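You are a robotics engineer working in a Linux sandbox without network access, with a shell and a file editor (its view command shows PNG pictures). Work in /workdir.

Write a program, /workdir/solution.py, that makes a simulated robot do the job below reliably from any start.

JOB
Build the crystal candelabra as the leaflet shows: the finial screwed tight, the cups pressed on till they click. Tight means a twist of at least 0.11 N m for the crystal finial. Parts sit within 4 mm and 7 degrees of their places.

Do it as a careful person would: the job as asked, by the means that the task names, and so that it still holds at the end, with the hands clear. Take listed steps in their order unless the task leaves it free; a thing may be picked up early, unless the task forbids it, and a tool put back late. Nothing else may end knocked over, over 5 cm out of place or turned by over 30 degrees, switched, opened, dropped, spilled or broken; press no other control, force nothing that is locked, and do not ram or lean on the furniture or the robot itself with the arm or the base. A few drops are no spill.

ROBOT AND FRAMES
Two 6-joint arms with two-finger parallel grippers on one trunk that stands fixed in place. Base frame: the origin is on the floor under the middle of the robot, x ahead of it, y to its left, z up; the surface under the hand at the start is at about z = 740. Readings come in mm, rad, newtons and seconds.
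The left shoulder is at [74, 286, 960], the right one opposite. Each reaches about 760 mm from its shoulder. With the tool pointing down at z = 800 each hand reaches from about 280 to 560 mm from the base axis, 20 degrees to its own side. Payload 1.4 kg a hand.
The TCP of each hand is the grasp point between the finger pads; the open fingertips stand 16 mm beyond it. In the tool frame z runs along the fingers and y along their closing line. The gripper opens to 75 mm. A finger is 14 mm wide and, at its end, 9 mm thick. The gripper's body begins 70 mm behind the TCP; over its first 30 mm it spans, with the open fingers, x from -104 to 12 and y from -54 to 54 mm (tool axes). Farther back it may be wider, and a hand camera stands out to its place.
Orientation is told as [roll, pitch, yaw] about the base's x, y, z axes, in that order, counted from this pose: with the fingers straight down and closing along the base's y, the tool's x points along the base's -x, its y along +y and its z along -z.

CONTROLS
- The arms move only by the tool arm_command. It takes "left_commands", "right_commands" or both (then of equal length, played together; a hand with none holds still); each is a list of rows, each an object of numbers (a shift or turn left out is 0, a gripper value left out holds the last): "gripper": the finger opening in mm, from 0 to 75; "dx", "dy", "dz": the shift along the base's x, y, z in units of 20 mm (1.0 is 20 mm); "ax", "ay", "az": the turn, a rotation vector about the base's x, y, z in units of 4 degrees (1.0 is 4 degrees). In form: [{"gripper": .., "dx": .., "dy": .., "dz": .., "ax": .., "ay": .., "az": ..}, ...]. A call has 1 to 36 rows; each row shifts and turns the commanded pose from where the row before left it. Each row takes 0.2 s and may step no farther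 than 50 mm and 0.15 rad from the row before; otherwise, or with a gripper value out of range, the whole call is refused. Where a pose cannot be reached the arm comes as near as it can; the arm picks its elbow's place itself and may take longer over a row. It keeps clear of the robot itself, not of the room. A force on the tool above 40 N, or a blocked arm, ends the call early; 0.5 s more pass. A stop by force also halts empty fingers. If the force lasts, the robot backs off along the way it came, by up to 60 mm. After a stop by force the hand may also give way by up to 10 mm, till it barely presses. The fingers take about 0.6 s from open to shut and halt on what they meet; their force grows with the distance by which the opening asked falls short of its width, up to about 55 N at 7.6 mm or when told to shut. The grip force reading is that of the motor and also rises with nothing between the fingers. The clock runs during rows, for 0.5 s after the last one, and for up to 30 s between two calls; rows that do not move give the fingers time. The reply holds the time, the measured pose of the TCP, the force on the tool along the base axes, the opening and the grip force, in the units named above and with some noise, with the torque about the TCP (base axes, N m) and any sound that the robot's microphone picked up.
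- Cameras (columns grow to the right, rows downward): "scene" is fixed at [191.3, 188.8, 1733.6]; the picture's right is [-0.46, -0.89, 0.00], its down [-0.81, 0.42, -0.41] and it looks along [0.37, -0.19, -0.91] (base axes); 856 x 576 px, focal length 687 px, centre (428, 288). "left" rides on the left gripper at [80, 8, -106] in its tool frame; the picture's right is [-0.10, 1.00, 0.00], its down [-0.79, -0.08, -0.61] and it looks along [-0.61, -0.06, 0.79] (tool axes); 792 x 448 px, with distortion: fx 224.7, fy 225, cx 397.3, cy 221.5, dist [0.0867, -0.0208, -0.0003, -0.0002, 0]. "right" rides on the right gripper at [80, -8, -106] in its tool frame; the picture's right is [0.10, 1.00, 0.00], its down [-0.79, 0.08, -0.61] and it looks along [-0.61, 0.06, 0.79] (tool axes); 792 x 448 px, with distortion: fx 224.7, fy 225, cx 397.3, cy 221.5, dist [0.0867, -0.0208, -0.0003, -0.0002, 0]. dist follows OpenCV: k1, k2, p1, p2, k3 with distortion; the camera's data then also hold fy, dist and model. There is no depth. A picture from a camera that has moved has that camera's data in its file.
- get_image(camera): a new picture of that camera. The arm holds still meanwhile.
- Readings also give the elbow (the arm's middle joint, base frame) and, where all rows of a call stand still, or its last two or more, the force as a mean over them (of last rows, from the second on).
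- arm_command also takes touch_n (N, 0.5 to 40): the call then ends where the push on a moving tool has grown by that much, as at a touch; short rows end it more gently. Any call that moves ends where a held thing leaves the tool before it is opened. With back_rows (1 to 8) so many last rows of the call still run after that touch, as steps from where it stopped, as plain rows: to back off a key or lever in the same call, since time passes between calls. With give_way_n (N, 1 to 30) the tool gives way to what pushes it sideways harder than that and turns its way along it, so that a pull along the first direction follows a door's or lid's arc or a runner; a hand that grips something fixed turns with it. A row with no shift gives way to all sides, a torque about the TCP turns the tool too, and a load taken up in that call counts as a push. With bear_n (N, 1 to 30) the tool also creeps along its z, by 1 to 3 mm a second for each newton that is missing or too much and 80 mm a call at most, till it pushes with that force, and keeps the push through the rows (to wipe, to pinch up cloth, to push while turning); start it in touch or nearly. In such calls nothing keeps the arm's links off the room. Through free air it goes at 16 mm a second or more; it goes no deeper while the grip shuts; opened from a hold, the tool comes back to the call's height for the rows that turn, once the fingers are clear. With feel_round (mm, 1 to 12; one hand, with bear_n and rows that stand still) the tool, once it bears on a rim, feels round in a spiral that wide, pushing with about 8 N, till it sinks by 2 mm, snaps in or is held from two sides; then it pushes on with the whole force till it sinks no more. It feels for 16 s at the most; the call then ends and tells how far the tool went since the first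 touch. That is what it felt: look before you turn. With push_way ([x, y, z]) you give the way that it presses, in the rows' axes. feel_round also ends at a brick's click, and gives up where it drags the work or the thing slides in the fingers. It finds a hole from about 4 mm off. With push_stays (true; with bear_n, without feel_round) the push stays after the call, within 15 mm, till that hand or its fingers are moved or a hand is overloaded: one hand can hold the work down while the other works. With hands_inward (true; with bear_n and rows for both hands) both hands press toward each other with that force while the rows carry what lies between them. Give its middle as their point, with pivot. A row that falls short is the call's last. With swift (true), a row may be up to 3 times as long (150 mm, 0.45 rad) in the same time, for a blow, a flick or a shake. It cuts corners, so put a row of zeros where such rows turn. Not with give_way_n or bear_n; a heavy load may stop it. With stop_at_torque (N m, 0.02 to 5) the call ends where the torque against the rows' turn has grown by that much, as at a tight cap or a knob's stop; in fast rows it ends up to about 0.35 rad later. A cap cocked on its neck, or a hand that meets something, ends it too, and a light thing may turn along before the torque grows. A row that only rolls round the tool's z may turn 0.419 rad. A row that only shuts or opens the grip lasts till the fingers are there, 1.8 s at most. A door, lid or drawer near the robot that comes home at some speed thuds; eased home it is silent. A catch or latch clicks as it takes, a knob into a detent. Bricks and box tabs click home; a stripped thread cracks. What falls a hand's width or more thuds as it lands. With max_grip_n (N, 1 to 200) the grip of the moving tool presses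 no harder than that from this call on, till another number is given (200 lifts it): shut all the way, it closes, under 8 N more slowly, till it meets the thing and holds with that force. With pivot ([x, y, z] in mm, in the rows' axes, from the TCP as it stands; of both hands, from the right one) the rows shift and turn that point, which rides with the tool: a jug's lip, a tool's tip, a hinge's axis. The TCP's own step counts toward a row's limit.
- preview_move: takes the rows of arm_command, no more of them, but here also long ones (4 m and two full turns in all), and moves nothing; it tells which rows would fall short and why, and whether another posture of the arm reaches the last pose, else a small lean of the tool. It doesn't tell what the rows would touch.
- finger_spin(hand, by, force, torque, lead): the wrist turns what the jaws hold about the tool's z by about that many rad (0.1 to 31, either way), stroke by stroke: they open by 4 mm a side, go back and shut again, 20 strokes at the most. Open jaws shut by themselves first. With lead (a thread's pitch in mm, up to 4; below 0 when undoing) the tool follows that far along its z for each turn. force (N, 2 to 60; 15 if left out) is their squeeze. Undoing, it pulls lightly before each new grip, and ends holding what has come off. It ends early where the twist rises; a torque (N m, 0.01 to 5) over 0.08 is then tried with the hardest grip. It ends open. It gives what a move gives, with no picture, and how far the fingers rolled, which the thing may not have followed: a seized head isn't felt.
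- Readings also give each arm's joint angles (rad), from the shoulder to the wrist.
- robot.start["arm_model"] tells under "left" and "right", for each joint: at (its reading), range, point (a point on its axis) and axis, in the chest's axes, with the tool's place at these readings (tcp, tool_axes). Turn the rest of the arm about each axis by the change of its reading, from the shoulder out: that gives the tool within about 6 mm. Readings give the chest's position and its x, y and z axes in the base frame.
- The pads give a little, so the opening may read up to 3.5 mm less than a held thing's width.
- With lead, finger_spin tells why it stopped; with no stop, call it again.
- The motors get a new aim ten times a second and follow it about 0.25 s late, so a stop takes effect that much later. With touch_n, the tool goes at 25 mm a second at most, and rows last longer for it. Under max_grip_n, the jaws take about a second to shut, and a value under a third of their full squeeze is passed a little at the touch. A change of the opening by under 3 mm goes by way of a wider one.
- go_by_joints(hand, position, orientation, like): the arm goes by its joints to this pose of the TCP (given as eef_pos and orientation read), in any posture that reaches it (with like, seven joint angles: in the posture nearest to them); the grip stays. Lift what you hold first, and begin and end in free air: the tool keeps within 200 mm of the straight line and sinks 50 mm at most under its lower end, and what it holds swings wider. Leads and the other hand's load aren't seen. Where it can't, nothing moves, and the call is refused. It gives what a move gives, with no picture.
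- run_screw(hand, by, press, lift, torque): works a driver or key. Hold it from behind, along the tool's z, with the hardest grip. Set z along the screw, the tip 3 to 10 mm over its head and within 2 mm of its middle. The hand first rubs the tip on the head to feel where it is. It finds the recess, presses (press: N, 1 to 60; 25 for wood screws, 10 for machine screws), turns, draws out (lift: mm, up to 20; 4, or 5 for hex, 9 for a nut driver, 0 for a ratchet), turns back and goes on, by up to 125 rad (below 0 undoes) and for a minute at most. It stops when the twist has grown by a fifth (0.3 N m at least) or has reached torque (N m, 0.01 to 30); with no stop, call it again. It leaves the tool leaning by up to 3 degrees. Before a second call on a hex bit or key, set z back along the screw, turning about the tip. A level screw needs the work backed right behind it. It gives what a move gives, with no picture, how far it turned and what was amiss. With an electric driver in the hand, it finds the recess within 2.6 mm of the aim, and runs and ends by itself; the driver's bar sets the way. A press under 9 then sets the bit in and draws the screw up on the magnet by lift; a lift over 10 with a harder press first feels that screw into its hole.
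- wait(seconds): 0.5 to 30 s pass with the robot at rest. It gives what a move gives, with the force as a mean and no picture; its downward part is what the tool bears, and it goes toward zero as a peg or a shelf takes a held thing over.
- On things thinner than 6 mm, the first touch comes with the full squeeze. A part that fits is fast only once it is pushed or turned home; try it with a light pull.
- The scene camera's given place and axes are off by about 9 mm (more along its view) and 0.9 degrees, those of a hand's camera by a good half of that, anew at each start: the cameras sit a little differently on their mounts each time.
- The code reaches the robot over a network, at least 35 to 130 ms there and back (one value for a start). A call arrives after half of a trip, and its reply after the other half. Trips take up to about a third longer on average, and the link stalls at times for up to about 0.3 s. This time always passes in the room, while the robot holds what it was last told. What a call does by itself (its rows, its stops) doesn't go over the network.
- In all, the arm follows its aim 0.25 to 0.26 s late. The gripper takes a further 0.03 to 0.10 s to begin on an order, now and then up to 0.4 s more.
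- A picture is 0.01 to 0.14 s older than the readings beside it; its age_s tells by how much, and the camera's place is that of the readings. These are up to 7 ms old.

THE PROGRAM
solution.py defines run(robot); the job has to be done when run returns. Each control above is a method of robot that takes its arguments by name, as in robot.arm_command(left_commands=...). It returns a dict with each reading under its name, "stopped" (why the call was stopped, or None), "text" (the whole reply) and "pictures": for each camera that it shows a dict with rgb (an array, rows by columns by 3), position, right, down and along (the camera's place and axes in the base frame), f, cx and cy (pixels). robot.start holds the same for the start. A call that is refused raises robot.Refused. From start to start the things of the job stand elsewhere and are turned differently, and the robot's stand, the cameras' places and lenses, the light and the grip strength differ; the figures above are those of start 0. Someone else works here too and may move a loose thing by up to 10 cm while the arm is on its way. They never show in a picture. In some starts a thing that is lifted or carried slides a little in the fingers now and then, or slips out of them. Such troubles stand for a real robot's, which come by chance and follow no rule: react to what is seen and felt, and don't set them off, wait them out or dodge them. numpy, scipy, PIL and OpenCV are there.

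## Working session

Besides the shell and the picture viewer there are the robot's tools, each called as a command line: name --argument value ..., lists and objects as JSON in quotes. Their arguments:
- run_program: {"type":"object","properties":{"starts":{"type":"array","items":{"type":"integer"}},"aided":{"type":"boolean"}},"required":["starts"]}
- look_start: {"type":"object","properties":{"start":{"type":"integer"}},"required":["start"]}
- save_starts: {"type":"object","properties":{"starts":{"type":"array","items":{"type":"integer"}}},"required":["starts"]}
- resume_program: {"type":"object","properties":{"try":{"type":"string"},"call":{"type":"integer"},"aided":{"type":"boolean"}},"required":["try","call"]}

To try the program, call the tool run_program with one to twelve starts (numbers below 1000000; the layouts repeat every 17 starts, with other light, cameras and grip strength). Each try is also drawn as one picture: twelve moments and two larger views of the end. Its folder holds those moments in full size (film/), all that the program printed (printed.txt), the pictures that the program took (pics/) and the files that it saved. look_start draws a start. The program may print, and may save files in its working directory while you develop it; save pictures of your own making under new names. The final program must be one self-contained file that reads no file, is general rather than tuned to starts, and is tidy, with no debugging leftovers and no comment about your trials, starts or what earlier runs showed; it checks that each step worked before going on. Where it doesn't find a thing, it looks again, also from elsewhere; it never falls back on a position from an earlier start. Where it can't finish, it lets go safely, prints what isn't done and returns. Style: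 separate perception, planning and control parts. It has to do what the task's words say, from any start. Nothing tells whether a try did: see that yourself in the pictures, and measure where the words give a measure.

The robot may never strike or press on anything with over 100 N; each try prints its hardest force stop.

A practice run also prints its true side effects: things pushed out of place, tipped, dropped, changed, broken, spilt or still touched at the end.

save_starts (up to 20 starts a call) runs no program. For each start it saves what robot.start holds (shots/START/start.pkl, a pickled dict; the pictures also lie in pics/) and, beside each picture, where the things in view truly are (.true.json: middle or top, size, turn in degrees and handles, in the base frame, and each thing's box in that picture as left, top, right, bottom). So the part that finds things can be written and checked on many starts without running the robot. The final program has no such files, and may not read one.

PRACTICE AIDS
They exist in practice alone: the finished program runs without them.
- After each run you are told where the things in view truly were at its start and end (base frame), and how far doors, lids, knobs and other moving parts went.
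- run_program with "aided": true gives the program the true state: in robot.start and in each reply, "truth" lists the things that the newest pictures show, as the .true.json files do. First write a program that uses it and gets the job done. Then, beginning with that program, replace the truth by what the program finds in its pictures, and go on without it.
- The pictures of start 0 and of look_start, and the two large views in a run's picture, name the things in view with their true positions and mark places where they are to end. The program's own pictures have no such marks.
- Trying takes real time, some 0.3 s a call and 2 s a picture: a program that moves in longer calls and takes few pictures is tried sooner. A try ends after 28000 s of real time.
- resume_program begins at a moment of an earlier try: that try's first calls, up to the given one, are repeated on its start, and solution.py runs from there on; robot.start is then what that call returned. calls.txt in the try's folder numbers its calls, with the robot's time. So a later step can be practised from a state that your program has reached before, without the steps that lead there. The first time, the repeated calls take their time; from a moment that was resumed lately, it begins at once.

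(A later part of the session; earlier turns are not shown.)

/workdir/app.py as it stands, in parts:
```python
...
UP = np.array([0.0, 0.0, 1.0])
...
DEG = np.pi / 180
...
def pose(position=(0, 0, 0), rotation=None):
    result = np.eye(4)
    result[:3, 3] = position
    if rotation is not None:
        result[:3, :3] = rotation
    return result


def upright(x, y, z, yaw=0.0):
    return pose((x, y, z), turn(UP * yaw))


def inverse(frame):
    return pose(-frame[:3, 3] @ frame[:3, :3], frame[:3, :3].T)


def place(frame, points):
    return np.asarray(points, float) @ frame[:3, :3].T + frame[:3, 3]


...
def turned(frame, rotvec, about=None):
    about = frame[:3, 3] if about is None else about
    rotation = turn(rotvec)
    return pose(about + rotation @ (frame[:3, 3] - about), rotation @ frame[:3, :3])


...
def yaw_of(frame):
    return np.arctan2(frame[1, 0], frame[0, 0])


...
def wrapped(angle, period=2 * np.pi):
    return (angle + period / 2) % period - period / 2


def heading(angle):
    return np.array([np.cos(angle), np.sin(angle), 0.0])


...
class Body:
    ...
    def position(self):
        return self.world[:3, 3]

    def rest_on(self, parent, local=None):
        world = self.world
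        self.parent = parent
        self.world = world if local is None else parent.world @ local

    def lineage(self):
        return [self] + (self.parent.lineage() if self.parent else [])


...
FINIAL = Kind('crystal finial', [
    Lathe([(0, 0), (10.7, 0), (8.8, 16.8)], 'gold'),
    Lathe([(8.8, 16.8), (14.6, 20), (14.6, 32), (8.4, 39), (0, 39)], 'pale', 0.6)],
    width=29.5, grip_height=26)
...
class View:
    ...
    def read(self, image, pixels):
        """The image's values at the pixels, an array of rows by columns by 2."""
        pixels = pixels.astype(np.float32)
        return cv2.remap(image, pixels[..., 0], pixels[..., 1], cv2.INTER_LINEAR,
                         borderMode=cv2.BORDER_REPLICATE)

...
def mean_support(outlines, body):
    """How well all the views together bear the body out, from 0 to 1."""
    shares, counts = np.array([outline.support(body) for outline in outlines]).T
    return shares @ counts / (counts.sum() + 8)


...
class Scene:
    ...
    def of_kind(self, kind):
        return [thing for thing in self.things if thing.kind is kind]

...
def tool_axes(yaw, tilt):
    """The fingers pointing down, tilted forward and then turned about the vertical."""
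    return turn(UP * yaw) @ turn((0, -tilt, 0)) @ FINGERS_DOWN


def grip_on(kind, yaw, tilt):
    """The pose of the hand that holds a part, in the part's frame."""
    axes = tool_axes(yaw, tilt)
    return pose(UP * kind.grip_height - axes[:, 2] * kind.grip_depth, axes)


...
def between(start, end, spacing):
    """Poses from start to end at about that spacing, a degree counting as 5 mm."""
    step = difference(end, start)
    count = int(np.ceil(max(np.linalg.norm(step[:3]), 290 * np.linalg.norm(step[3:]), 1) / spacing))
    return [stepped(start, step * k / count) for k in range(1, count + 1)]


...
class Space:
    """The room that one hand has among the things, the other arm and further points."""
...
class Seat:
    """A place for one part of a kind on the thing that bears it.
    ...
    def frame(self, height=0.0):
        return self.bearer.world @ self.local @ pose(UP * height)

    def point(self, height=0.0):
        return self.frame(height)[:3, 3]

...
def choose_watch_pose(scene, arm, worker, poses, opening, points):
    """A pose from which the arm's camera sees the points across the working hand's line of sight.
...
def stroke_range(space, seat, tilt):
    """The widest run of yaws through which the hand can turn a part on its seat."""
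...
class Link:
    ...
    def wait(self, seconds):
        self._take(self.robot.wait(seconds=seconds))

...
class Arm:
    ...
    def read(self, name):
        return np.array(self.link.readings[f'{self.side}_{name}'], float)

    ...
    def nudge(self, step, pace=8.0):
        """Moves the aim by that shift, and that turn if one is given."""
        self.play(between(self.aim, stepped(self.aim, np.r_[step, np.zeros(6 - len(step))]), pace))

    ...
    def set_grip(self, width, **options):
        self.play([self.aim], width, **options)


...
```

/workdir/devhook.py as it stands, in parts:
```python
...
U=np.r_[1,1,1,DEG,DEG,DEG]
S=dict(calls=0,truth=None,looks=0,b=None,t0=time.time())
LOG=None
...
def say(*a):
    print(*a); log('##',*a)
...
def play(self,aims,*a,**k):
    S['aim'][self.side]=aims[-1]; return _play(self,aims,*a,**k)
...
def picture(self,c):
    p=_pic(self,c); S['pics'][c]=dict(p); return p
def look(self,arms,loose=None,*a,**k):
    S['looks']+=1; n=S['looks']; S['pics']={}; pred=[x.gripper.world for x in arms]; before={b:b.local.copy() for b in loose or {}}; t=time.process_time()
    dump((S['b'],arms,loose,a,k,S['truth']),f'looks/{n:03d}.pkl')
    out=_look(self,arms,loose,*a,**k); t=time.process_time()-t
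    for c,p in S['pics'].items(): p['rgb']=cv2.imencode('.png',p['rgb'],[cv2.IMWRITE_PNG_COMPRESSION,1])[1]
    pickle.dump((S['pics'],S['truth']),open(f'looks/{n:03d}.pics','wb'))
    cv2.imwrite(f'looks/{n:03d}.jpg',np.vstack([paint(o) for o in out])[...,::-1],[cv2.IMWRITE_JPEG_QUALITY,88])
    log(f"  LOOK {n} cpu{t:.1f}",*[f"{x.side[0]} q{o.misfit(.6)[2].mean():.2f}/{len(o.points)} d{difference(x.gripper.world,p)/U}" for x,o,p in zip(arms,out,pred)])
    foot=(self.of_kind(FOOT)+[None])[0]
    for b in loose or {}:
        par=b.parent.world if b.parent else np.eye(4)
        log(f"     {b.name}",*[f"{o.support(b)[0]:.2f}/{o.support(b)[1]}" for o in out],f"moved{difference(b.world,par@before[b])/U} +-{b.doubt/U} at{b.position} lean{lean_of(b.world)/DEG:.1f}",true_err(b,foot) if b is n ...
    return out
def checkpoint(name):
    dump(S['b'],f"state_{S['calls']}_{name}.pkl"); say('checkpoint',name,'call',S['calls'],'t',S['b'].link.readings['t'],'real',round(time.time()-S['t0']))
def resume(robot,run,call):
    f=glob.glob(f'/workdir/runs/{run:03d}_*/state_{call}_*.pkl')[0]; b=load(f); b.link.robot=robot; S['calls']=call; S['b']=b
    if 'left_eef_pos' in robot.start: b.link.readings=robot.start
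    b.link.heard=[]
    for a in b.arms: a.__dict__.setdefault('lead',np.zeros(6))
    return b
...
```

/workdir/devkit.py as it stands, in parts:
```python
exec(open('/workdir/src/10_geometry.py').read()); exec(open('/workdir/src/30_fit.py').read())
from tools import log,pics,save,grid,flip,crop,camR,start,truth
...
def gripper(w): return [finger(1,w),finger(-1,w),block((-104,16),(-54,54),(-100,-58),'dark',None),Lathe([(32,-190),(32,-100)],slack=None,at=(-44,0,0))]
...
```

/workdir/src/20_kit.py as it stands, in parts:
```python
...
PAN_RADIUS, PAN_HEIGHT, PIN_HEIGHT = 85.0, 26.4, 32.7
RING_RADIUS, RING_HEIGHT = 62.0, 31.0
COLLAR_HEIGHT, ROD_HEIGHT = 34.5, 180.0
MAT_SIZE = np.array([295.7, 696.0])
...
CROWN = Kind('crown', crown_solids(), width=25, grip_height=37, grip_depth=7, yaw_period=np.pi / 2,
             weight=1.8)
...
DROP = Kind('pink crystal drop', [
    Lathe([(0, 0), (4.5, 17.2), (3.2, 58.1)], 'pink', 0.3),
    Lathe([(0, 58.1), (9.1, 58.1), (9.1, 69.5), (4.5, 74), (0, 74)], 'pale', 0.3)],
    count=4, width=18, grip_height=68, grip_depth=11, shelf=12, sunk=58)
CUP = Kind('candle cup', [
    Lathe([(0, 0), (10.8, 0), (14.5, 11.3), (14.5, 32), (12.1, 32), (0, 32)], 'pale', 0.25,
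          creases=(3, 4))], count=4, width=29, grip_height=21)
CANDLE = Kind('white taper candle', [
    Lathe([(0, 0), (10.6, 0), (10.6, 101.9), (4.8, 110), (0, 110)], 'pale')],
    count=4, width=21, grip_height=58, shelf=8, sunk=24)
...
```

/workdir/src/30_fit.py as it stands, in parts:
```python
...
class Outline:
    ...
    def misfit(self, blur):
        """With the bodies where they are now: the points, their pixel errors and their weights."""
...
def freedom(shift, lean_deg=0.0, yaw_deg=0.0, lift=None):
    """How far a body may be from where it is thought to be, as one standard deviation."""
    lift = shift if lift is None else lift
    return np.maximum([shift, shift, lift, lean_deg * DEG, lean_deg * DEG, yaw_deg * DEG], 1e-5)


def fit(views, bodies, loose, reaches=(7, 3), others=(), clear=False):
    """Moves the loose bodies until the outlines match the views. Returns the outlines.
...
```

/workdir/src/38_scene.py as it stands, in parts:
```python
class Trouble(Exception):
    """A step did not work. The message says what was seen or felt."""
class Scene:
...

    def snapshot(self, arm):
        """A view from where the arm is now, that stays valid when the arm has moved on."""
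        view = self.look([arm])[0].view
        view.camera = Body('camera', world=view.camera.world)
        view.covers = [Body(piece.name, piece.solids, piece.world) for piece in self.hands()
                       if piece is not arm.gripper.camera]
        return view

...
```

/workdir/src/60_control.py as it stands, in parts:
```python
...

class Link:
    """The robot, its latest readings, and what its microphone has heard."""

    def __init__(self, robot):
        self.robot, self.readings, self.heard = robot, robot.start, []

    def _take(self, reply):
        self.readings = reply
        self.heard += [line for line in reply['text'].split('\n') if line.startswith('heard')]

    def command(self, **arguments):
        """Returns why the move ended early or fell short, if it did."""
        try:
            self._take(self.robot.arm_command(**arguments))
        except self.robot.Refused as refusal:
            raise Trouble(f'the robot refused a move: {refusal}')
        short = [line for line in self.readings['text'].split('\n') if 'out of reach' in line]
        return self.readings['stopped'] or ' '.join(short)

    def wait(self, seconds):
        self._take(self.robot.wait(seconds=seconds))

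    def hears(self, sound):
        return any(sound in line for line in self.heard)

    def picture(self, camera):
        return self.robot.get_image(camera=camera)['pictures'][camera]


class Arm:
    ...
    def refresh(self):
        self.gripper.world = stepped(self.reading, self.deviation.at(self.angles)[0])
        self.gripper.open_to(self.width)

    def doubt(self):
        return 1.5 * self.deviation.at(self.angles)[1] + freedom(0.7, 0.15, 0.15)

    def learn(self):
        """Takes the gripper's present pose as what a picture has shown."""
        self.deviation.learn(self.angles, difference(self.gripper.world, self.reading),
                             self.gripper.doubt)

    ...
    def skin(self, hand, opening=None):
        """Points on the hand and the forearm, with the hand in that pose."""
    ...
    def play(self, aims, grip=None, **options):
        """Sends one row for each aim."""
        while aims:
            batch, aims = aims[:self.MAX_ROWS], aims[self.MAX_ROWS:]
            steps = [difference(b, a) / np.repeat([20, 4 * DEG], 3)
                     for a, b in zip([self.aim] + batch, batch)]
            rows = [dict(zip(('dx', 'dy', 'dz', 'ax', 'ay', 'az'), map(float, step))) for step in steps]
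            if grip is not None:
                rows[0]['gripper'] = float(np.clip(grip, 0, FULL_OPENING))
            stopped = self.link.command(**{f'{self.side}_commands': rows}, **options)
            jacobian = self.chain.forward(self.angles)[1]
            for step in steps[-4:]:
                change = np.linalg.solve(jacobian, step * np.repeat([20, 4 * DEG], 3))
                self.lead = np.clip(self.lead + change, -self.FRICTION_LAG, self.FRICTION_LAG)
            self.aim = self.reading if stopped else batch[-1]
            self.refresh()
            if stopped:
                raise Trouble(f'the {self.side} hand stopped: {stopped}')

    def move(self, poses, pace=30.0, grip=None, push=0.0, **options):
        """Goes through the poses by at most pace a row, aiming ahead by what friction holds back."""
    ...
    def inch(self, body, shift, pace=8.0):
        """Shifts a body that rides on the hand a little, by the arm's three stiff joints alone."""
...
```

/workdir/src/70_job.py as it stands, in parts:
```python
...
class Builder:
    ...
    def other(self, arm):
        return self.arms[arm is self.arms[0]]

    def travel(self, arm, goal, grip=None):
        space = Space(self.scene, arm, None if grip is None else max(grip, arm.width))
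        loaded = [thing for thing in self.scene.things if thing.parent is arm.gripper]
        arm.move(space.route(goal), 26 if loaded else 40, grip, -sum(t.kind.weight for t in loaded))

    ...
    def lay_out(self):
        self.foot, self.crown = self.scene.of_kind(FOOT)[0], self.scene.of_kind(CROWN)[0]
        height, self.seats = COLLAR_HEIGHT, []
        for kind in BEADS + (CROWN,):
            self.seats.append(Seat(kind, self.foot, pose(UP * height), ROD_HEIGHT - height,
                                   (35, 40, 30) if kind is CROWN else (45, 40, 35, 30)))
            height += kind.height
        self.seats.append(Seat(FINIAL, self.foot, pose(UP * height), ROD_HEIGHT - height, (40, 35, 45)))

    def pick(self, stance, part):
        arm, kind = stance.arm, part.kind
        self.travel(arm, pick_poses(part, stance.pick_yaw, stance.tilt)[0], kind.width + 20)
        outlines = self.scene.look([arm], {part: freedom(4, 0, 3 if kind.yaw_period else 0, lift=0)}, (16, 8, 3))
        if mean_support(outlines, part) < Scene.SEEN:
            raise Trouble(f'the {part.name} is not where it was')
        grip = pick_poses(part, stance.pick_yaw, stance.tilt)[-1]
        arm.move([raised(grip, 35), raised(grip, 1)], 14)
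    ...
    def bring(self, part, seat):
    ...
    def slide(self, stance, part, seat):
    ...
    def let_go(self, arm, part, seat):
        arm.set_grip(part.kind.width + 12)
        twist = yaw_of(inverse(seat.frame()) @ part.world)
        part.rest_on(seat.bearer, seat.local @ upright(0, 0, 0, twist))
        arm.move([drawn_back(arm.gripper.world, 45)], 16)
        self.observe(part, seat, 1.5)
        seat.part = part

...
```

resume_program --try "016_start0" --call 202 --aided true

```text
start 0: the program ran to its end; ended at 418 s after 10 calls; force stops 0; side effects: cand finial is still touched; picture: runs/017_start0/film.png
truly, at the start (base frame, mm): candelabra foot middle [495.0, -5.0, 838.0], turned -90.0 degrees; crystal ball bead middle [390.0, 295.0, 765.0], turned -90.0 degrees; rhinestone spacer middle [390.0, 220.0, 754.0], turned -90.0 degrees; pink barrel bead middle [390.0, 150.0, 770.0], turned -90.0 degrees; candelabra crown middle [540.0, 230.0, 770.0], turned -45.0 degrees; pink crystal drop middle [535.0, -150.0, 797.0], turned -90.0 degrees; white taper candle middle [610.0, -150.0, 811.0], turned -90.0 degrees; pink crystal drop middle [535.0, -205.0, 797.0], turned -90.0 degrees; white taper candle middle [610.0, -205.0, 811.0], turned -90.0 degrees; pink crystal drop middle [535.0, -260.0, 797.0], turned -90.0 degrees; white taper candle middle [610.0, -260.0, 811.0], turned -90.0 degrees; pink crystal drop middle [535.0, -315.0, 797.0], turned -90.0 degrees; white taper candle middle [610.0, -315.0, 811.0], turned -90.0 degrees; crystal finial middle [383.0, -230.0, 767.0], turned 180.0 degrees; candle cup middle [455.0, -150.0, 764.0], turned 180.0 degrees; candle cup middle [455.0, -205.0, 764.0], turned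 180.0 degrees
truly, at the end (base frame, mm): candelabra foot middle [496.0, -5.0, 838.0], turned -91.0 degrees; crystal ball bead middle [497.0, -6.0, 799.0], turned -112.0 degrees; rhinestone spacer middle [497.0, -6.0, 822.0], turned -82.0 degrees; pink barrel bead middle [496.0, -6.0, 851.0], turned -121.0 degrees; candelabra crown middle [497.0, -5.0, 895.0], turned -90.0 degrees; pink crystal drop middle [535.0, -150.0, 797.0], turned -90.0 degrees; white taper candle middle [610.0, -150.0, 811.0], turned -90.0 degrees; pink crystal drop middle [535.0, -205.0, 797.0], turned -90.0 degrees; white taper candle middle [610.0, -205.0, 811.0], turned -90.0 degrees; pink crystal drop middle [535.0, -260.0, 797.0], turned -90.0 degrees; white taper candle middle [610.0, -260.0, 811.0], turned -90.0 degrees; pink crystal drop middle [535.0, -315.0, 797.0], turned -90.0 degrees; white taper candle middle [610.0, -315.0, 811.0], turned -90.0 degrees; crystal finial middle [496.0, -5.0, 936.0], turned -178.0 degrees; candle cup middle [455.0, -150.0, 764.0], turned 180.0 degrees; candle cup middle [455.0, -205.0, 764.0], turned 180.0 degrees
0 t392 Tz0.03 w28.8 yaw-26.1 fi,32 cr,-90 fo[496.0, -5.0, 838.0],-91 
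1 t405 Tz0.05 w28.1 yaw-25.9 fi,-90 cr,-90 fo[496.0, -5.0, 838.0],-91 
the right hand stopped: stopped in row 14 (right hand): the torque grew by the amount asked; the commanded pose is now the measured one
t: 418.2
left_eef_pos: [450.0, 176.9, 1019.7]
left_orientation: [0.049, -0.625, -1.354]
left_contact_force: [-1.2, -0.6, -0.6]
left_ft_torque: [-0.03, 0.0, 0.04]
left_width: 74.7
left_grip_force: 0.1
left_joint angles: [0.175, 0.316, 0.0, 1.337, 1.169, 1.023, -1.073]
left_elbow: [162.1, 282.6, 1209.8]
right_eef_pos: [495.8, -4.4, 945.1]
right_orientation: [-0.004, -0.684, 0.119]
right_contact_force: [1.7, 1.4, 1.3]
right_ft_torque: [0.1, 0.02, -0.04]
right_width: 29.7
right_grip_force: 20.5
right_joint angles: [0.668, 0.607, 0.0, 1.258, 0.667, 1.909, 0.443]
right_elbow: [193.3, -194.5, 1177.1]
right joints allow a turn about the tool's z of: [1.571, -2.443]
chest position: [0.1, 0.2, 960.0]
chest axes: [[1.0, 0.0, 0.0], [0.0, 1.0, 0.0], [0.0, 0.0, 1.0]]
stopped in row 14 (right hand): the torque grew by the amount asked; the commanded pose is now the measured one
stop t418 Tz-0.04 w29.7 yaw6.3 fi,-178 cr,-90 fo[496.0, -5.0, 838.0],-91 
Traceback (most recent call last):
  File "<string>", line 11, in go
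  File "<string>", line 9, in sweep
  File "/workdir/app.py", line 1407, in move
    self.play(aims[1:], grip, **options)
    ~~~~~~~~~^^^^^^^^^^^^^^^^^^^^^^^^^^^
  File "/workdir/devhook.py", line 17, in play
    S['aim'][self.side]=aims[-1]; return _play(self,aims,*a,**k)
                                         ~~~~~^^^^^^^^^^^^^^^^^^
  File "/workdir/app.py", line 1392, in play
    raise Trouble(f'the {self.side} hand stopped: {stopped}')
app.Trouble: the right hand stopped: stopped in row 14 (right hand): the torque grew by the amount asked; the commanded pose is now the measured one

During handling of the above exception, another exception occurred:

Traceback (most recent call last):
  File "/workdir/devhook.py", line 97, in main
    try: g['go'](Spy(robot))
         ~~~~~~~^^^^^^^^^^^^
  File "<string>", line 13, in go
  File "/workdir/devhook.py", line 71, in picture
    p=_pic(self,c); S['pics'][c]=dict(p); return p
                    ~^^^^^^^^
KeyError: 'pics'

checkpoint end call 212 t 418.2 real 70
```

```bash
cd /workdir; sed -i "s/S=dict(calls=0,/S=dict(pics={},calls=0,/" devhook.py; cat runs/017_start0/calls.txt | tail -3; cat > plan.py <<'E'
from devhook import *
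def go(robot):
    b=resume(robot,17,212); S['calls']=211; st=b.stance; arm=st.arm; seat=b.seats[4]; part=b.scene.of_kind(FINIAL)[0]
    def show(tag):
        T={t['name'].split()[-1]:t for t in S['truth']}
        say(tag,f"t{b.link.readings['t']:.0f} Tz{arm.read('ft_torque')[2]} w{arm.width} yaw{cur(arm.gripper.world)/DEG:.1f} aim{cur(arm.aim)/DEG:.1f}",*[f"{k[:2]}{T[k]['centre'] if k=='foot' else ''},{T[k]['yaw']:.0f}" for k in ('finial','crown','foot') if k in T],b.link.heard or ''); b.link.heard=[]
    def cur(h): return yaw_of(inverse(seat.frame())@h@pose(rotation=tool_axes(0,st.tilt).T))
    arm.play([arm.aim]*3); show('still')
    for k in range(10):
        arm.nudge(np.r_[0,0,0,0,0,-4*DEG]); b.link.wait(.5); b.link.picture('left'); show('n')
    arm.set_grip(FINIAL.width+14); b.link.picture('left'); show('open')
E
```

```text
210 412.2 s arm_command
211 418.2 s arm_command
212 418.3 s get_image
```

resume_program --try "017_start0" --call 211 --aided true

```text
start 0: the program ran to its end; ended at 446 s after 33 calls; force stops 0; side effects: none; picture: runs/018_start0/film.png
truly, at the start (base frame, mm): candelabra foot middle [495.0, -5.0, 838.0], turned -90.0 degrees; crystal ball bead middle [390.0, 295.0, 765.0], turned -90.0 degrees; rhinestone spacer middle [390.0, 220.0, 754.0], turned -90.0 degrees; pink barrel bead middle [390.0, 150.0, 770.0], turned -90.0 degrees; candelabra crown middle [540.0, 230.0, 770.0], turned -45.0 degrees; pink crystal drop middle [535.0, -150.0, 797.0], turned -90.0 degrees; white taper candle middle [610.0, -150.0, 811.0], turned -90.0 degrees; pink crystal drop middle [535.0, -205.0, 797.0], turned -90.0 degrees; white taper candle middle [610.0, -205.0, 811.0], turned -90.0 degrees; pink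 crystal drop middle [535.0, -260.0, 797.0], turned -90.0 degrees; white taper candle middle [610.0, -260.0, 811.0], turned -90.0 degrees; pink crystal drop middle [535.0, -315.0, 797.0], turned -90.0 degrees; white taper candle middle [610.0, -315.0, 811.0], turned -90.0 degrees; crystal finial middle [383.0, -230.0, 767.0], turned 180.0 degrees; candle cup middle [455.0, -150.0, 764.0], turned 180.0 degrees; candle cup middle [455.0, -205.0, 764.0], turned 180.0 degrees
truly, at the end (base frame, mm): candelabra foot middle [496.0, -5.0, 838.0], turned -92.0 degrees; crystal ball bead middle [497.0, -6.0, 799.0], turned -113.0 degrees; rhinestone spacer middle [497.0, -6.0, 822.0], turned -83.0 degrees; pink barrel bead middle [496.0, -6.0, 851.0], turned -122.0 degrees; candelabra crown middle [497.0, -5.0, 894.0], turned -91.0 degrees; white taper candle middle [610.0, -150.0, 811.0], turned -90.0 degrees; pink crystal drop middle [535.0, -205.0, 797.0], turned -90.0 degrees; white taper candle middle [610.0, -205.0, 811.0], turned -90.0 degrees; pink crystal drop middle [535.0, -260.0, 797.0], turned -90.0 degrees; white taper candle middle [610.0, -260.0, 811.0], turned -90.0 degrees; pink crystal drop middle [535.0, -315.0, 797.0], turned -90.0 degrees; white taper candle middle [610.0, -315.0, 811.0], turned -90.0 degrees; crystal finial middle [496.0, -5.0, 936.0], turned 161.0 degrees; candle cup middle [455.0, -150.0, 764.0], turned 180.0 degrees; candle cup middle [455.0, -205.0, 764.0], turned 180.0 degrees; candle cup middle [455.0, -260.0, 764.0], turned 180.0 degrees
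still t420 Tz-0.05 w29.6 yaw4.1 aim6.1 fi,-180 cr,-90 fo[496.0, -5.0, 838.0],-91 
n t422 Tz0.09 w29.6 yaw1.9 aim2.1 fi,178 cr,-90 fo[496.0, -5.0, 838.0],-91 
n t424 Tz0.13 w29.6 yaw-2.0 aim-1.9 fi,174 cr,-90 fo[496.0, -5.0, 838.0],-91 
n t427 Tz0.1 w29.6 yaw-6.1 aim-5.9 fi,170 cr,-90 fo[496.0, -5.0, 838.0],-91 
n t430 Tz0.14 w29.5 yaw-9.7 aim-9.9 fi,167 cr,-91 fo[496.0, -5.0, 838.0],-91 
n t432 Tz0.18 w29.5 yaw-13.2 aim-13.9 fi,164 cr,-91 fo[496.0, -5.0, 838.0],-91 
n t435 Tz0.15 w29.5 yaw-17.3 aim-17.9 fi,162 cr,-91 fo[496.0, -5.0, 838.0],-91 
n t437 Tz0.13 w29.5 yaw-21.4 aim-21.9 fi,161 cr,-91 fo[496.0, -5.0, 838.0],-91 
n t440 Tz0.12 w29.2 yaw-26.1 aim-25.9 fi,161 cr,-91 fo[496.0, -5.0, 838.0],-92 
n t442 Tz0.1 w29.1 yaw-30.1 aim-29.9 fi,161 cr,-91 fo[496.0, -5.0, 838.0],-92 
n t445 Tz0.08 w29.0 yaw-34.0 aim-33.9 fi,161 cr,-91 fo[496.0, -5.0, 838.0],-92 
open t446 Tz-0.06 w43.7 yaw-34.8 aim-33.9 fi,161 cr,-91 fo[496.0, -5.0, 838.0],-92 
checkpoint end call 244 t 446.1 real 74
```

```bash
cd /workdir; python3 - <<'E'
import re
p='src/38_scene.py'; s=open(p).read()
old=s[s.index("    def look(self"):s.index("    def snapshot")]
new='''    def look(self, arms, loose=None, reaches=(10, 5, 3), guesses=None):
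        """Takes a picture with each arm, and fits the hands and the loose things to them.

        Guesses lists, for some of the loose things, other poses on their bearers to start from.
        """
        loose, guesses, views = loose or {}, guesses or {}, self.views(arms)
        hands = {arm.gripper: arm.doubt() for arm in arms}
        grippers = [arm.gripper for arm in self.arms]
        unsure = [thing for thing in self.things if any(
            body in grippers or body in guesses or loose.get(body, [0])[0] > 2 for body in thing.lineage())]
        steady = [self.mat] + [thing for thing in self.things if thing not in unsure]
        wide = max(doubt[:3].max() + 200 * doubt[3:].max() for doubt in hands.values())
        fit(views, steady, hands, (30, 16, 8) if wide > 9 else (14, 7), self.hands() + unsure)
        for body, frames in guesses.items():
            others = self.hands() + [thing for thing in self.things if thing is not body]
            choose_guess(views, body, [body.local] + frames, loose[body], others)
        outlines = fit(views, [self.mat] + self.things, {**hands, **loose}, reaches, self.hands())
        for arm, outline in zip(arms, outlines):
            if outline.misfit(0.6)[2].mean() > self.SEEN:
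                arm.learn()
            arm.refresh()
        return outlines

'''
s=s.replace(old,new); open(p,'w').write(s)
p='src/30_fit.py'; s=open(p).read()
s+='''

def choose_guess(views, body, guesses, slack, others):
    """Fits the body from each guess at its pose, and leaves it where it fits best.

    The first guess is the expected one. It stands unless another is clearly better.
    """
    results = []
    for guess in guesses:
        body.local = guess
        support = mean_support(fit(views, [body], {body: slack}, (9, 4), others), body)
        results.append((support + 0.04 * (not results), body.local))
        if results[0][0] > 0.72:
            break
    body.local = max(results, key=lambda result: result[0])[1]
'''
open(p,'w').write(s)
p='src/60_control.py'; s=open(p).read()
s=s.replace('''            if stopped:
                raise Trouble(f'the {self.side} hand stopped: {stopped}')
''','''            if stopped:
                raise (Resistance if 'torque grew' in stopped else Trouble)(
                    f'the {self.side} hand stopped: {stopped}')
''')
s=s.replace('''class Link:''','''class Resistance(Trouble):
    """A turn has ended at the torque that was asked for."""


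class Link:''')
open(p,'w').write(s)
p='src/70_job.py'; s=open(p).read()
s=s.replace('''        self.seats.append(Seat(FINIAL, self.foot, pose(UP * height), ROD_HEIGHT - height, (40, 35, 45)))
''','''        self.seats.append(Seat(FINIAL, self.foot, pose(UP * height), ROD_HEIGHT - height, (40, 35, 45)))
        for quarter in range(4):
            pan, ring = heading(quarter * np.pi / 2) * PAN_RADIUS, heading((quarter + 0.5) * np.pi / 2) * RING_RADIUS
            self.seats += [
                Seat(DROP, self.crown, pose(ring + UP * (RING_HEIGHT - DROP.sunk)), DROP.sunk, (35, 40, 30, 45, 25)),
                Seat(CUP, self.crown, pose(pan + UP * PAN_HEIGHT), PIN_HEIGHT - PAN_HEIGHT, (30, 35, 25, 40, 45)),
                Seat(CANDLE, self.crown, pose(pan + UP * (PAN_HEIGHT + CUP.height - SOCKET_DEPTH)), SOCKET_DEPTH,
                     (50, 55, 45, 60, 40))]
''')
s+='''
    def tighten(self, stance, part, seat):
        """Turns the finial down stroke by stroke, until the whole candelabra turns along.

        The felt holds the foot with about twice the twist that the finial needs.
        """
        arm, watcher, opening = stance.arm, self.other(stance.arm), part.kind.width + 14
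        low, high = stroke_range(Space(self.scene, arm, opening, [part], other_arm=False), seat, stance.tilt)
        poses = [seat.frame(8) @ grip_on(part.kind, yaw, stance.tilt) for yaw in np.linspace(low, high, 5)]
        points = place(self.crown.world, CROWN.skin[::40])
        self.travel(watcher, choose_watch_pose(self.scene, watcher, arm, poses, opening, points))
        wrench = Wrench(arm, seat, stance, low, high)
        for _ in range(45):
            if wrench.run_down() and self.cinch(wrench, watcher):
                return
        raise Trouble('the finial does not get tight')

    def crown_twist(self, watcher, widely):
        """Looks how far the crown is turned against the foot's frame."""
        guesses = [self.crown.local @ upright(0, 0, 0, yaw * DEG) for yaw in range(-10, -90, -10)]
        loose = {self.foot: freedom(1.5, 0.25, lift=0), self.crown: freedom(0.3, 0.3, 4)}
        outlines = self.scene.look([watcher], loose, guesses={self.crown: guesses} if widely else None)
        return yaw_of(self.crown.local), mean_support(outlines, self.crown)

    def cinch(self, wrench, watcher):
        """Turns on gently until the crown has gone along and its arms lie along the mat again."""
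        first, _ = self.crown_twist(watcher, True)
        wrench.regrip(40)
        step, spent = 14 * DEG, 0.0
        while spent < 75 * DEG:
            wrench.turn(step, 40)
            twist, _ = self.crown_twist(watcher, step > 8 * DEG)
            print('cinch', round(wrench.yaw / DEG), round(twist / DEG, 1), wrench.arm.read('ft_torque')[2], wrench.arm.width)
            if abs(wrapped(twist - first, np.pi / 2)) < 2.5 * DEG:
                step, spent = 3.5 * DEG, spent + step
            elif abs(wrapped(twist, np.pi / 2)) < 5 * DEG:
                return True
            else:
                step, spent = min(twist % (np.pi / 2), 40 * DEG), spent + 5 * DEG
        return False


class Wrench:
    """A hand that turns the finial clockwise on its seat, between two yaws."""

    def __init__(self, arm, seat, stance, low, high):
        self.arm, self.seat, self.tilt, self.low, self.high = arm, seat, stance.tilt, low, high
        self.height = 5.5

    @property
    def yaw(self):
        held = inverse(self.seat.frame()) @ self.arm.gripper.world @ pose(rotation=tool_axes(0, self.tilt).T)
        return self.low + wrapped(yaw_of(held) - self.low - 1.0) + 1.0

    def _sweep(self, end, **options):
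        yaws = np.linspace(self.yaw, end, int(abs(end - self.yaw) / 0.125) + 2)[1:]
        self.arm.move([self.seat.frame(self.height) @ grip_on(FINIAL, yaw, self.tilt) for yaw in yaws], 43, **options)

    def regrip(self, squeeze):
        self.arm.set_grip(FINIAL.width + 14)
        self._sweep(self.high)
        self.arm.set_grip(0, max_grip_n=squeeze)
        if abs(self.arm.width - FINIAL.width) > 5:
            raise Trouble(f'the fingers closed to {self.arm.width} mm on the finial')

    def run_down(self):
        """Makes one stroke. Returns whether the finial began to resist."""
        if self.yaw - self.low < 20 * DEG:
            self.regrip(25)
        self.height = max(1.0, self.height - (self.yaw - self.low) / 7)
        try:
            self._sweep(self.low, stop_at_torque=0.13, push=2.0 * (self.height > 5))
        except Resistance:
            return True
        return False

    def turn(self, angle, squeeze):
        if self.yaw - angle < self.low:
            self.regrip(squeeze)
        self.arm.play(between(self.arm.aim, turned(self.arm.aim, -UP * angle, self.seat.point()
                                                   + self.arm.aim[:3, 3] - self.arm.gripper.position), 20))
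'''
open(p,'w').write(s)
p='src/20_kit.py'; s=open(p).read()
s=s.replace("COLLAR_HEIGHT, ROD_HEIGHT = 34.5, 180.0","COLLAR_HEIGHT, ROD_HEIGHT, SOCKET_DEPTH = 34.5, 180.0, 23.0")
open(p,'w').write(s)
E
cat > plan.py <<'E'
from devhook import *
def go(robot):
    b=resume(robot,14,135); st=b.stance; arm=st.arm; part=b.scene.of_kind(FINIAL)[0]
    old=b.seats; b.lay_out()
    for a,c in zip(old,b.seats): c.part=a.part
    seat=b.seats[4]
    arm.inch(part, seat.point(seat.depth - 6) - part.position, 3)
    part.rest_on(seat.bearer, seat.local)
    b.tighten(st,part,seat)
    b.let_go(arm,part,seat)
    checkpoint('finial')
    for k in range(2):
        seat=max([s for s in b.seats if s.kind is DROP and s.part is None],key=lambda s:np.linalg.norm(s.point()[:2]))
        part=min([t for t in b.scene.of_kind(DROP) if t.parent is None],key=lambda t:np.linalg.norm(t.position[:2]))
        st=b.bring(part,seat); b.slide(st,part,seat); b.let_go(st.arm,part,seat); checkpoint('drop')
E
python3 build.py dev
```

```text
(no output)
```

resume_program --try "014_start0" --call 135 --aided true

```text
start 0: the program ran to its end; ended at 521 s after 112 calls; force stops 0; side effects: none; picture: runs/019_start0/film.png
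truly, at the start (base frame, mm): candelabra foot middle [495.0, -5.0, 838.0], turned -90.0 degrees; crystal ball bead middle [390.0, 295.0, 765.0], turned -90.0 degrees; rhinestone spacer middle [390.0, 220.0, 754.0], turned -90.0 degrees; pink barrel bead middle [390.0, 150.0, 770.0], turned -90.0 degrees; candelabra crown middle [540.0, 230.0, 770.0], turned -45.0 degrees; pink crystal drop middle [535.0, -150.0, 797.0], turned -90.0 degrees; white taper candle middle [610.0, -150.0, 811.0], turned -90.0 degrees; pink crystal drop middle [535.0, -205.0, 797.0], turned -90.0 degrees; white taper candle middle [610.0, -205.0, 811.0], turned -90.0 degrees; pink crystal drop middle [535.0, -260.0, 797.0], turned -90.0 degrees; white taper candle middle [610.0, -260.0, 811.0], turned -90.0 degrees; pink crystal drop middle [535.0, -315.0, 797.0], turned -90.0 degrees; white taper candle middle [610.0, -315.0, 811.0], turned -90.0 degrees; crystal finial middle [383.0, -230.0, 767.0], turned 180.0 degrees; candle cup middle [455.0, -150.0, 764.0], turned 180.0 degrees; candle cup middle [455.0, -205.0, 764.0], turned 180.0 degrees
truly, at the end (base frame, mm): candelabra foot middle [496.0, -6.0, 838.0], turned -94.0 degrees; crystal ball bead middle [496.0, -7.0, 799.0], turned -115.0 degrees; rhinestone spacer middle [496.0, -7.0, 822.0], turned -85.0 degrees; pink barrel bead middle [496.0, -7.0, 851.0], turned -124.0 degrees; candelabra crown middle [496.0, -6.0, 894.0], turned -93.0 degrees; pink crystal drop middle [542.0, 36.0, 883.0], turned -130.0 degrees; white taper candle middle [610.0, -150.0, 811.0], turned -90.0 degrees; pink crystal drop middle [535.0, -205.0, 797.0], turned -90.0 degrees; pink crystal drop middle [535.0, -260.0, 797.0], turned -90.0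 degrees; white taper candle middle [610.0, -260.0, 811.0], turned -90.0 degrees; pink crystal drop middle [535.0, -315.0, 797.0], turned -90.0 degrees; white taper candle middle [610.0, -315.0, 811.0], turned -90.0 degrees; crystal finial middle [496.0, -6.0, 936.0], turned 151.0 degrees; candle cup middle [455.0, -150.0, 764.0], turned 180.0 degrees; candle cup middle [455.0, -205.0, 764.0], turned 180.0 degrees; candle cup middle [455.0, -260.0, 764.0], turned 180.0 degrees
cinch 82 -0.7 0.29 28.5
cinch 79 -2.0 0.29 28.5
cinch 75 -3.4 0.6 28.5
checkpoint finial call 224 t 478.0 real 594
pink crystal drop right [40. 77. 35.] 6.17
aligned [-0.2 -0.4  1.5] 0.18665639657625885
entered -3.89327174026581
slid -1.4900310447256437
slid 0.3283894735331514
checkpoint drop call 246 t 514.9 real 642
pink crystal drop right [ 35. -13.  27.] 5.18
Traceback (most recent call last):
  File "/workdir/devhook.py", line 97, in main
    try: g['go'](Spy(robot))
         ~~~~~~~^^^^^^^^^^^^
  File "<string>", line 15, in go
  File "/workdir/app.py", line 1571, in bring
    self.pick(stance, part)
    ~~~~~~~~~^^^^^^^^^^^^^^
  File "/workdir/app.py", line 1525, in pick
    self.travel(arm, pick_poses(part, stance.pick_yaw, stance.tilt)[0], kind.width + 20)
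    ~~~~~~~~~~~^^^^^^^^^^^^^^^^^^^^^^^^^^^^^^^^^^^^^^^^^^^^^^^^^^^^^^^^^^^^^^^^^^^^^^^^^
  File "/workdir/app.py", line 1486, in travel
    arm.move(space.route(goal), 26 if loaded else 40, grip, -sum(t.kind.weight for t in loaded))
             ~~~~~~~~~~~^^^^^^
  File "/workdir/app.py", line 1147, in route
    raise Trouble(f'the {self.arm.side} hand has no clear way')
app.Trouble: the right hand has no clear way

checkpoint end call 247 t 520.9 real 648
```

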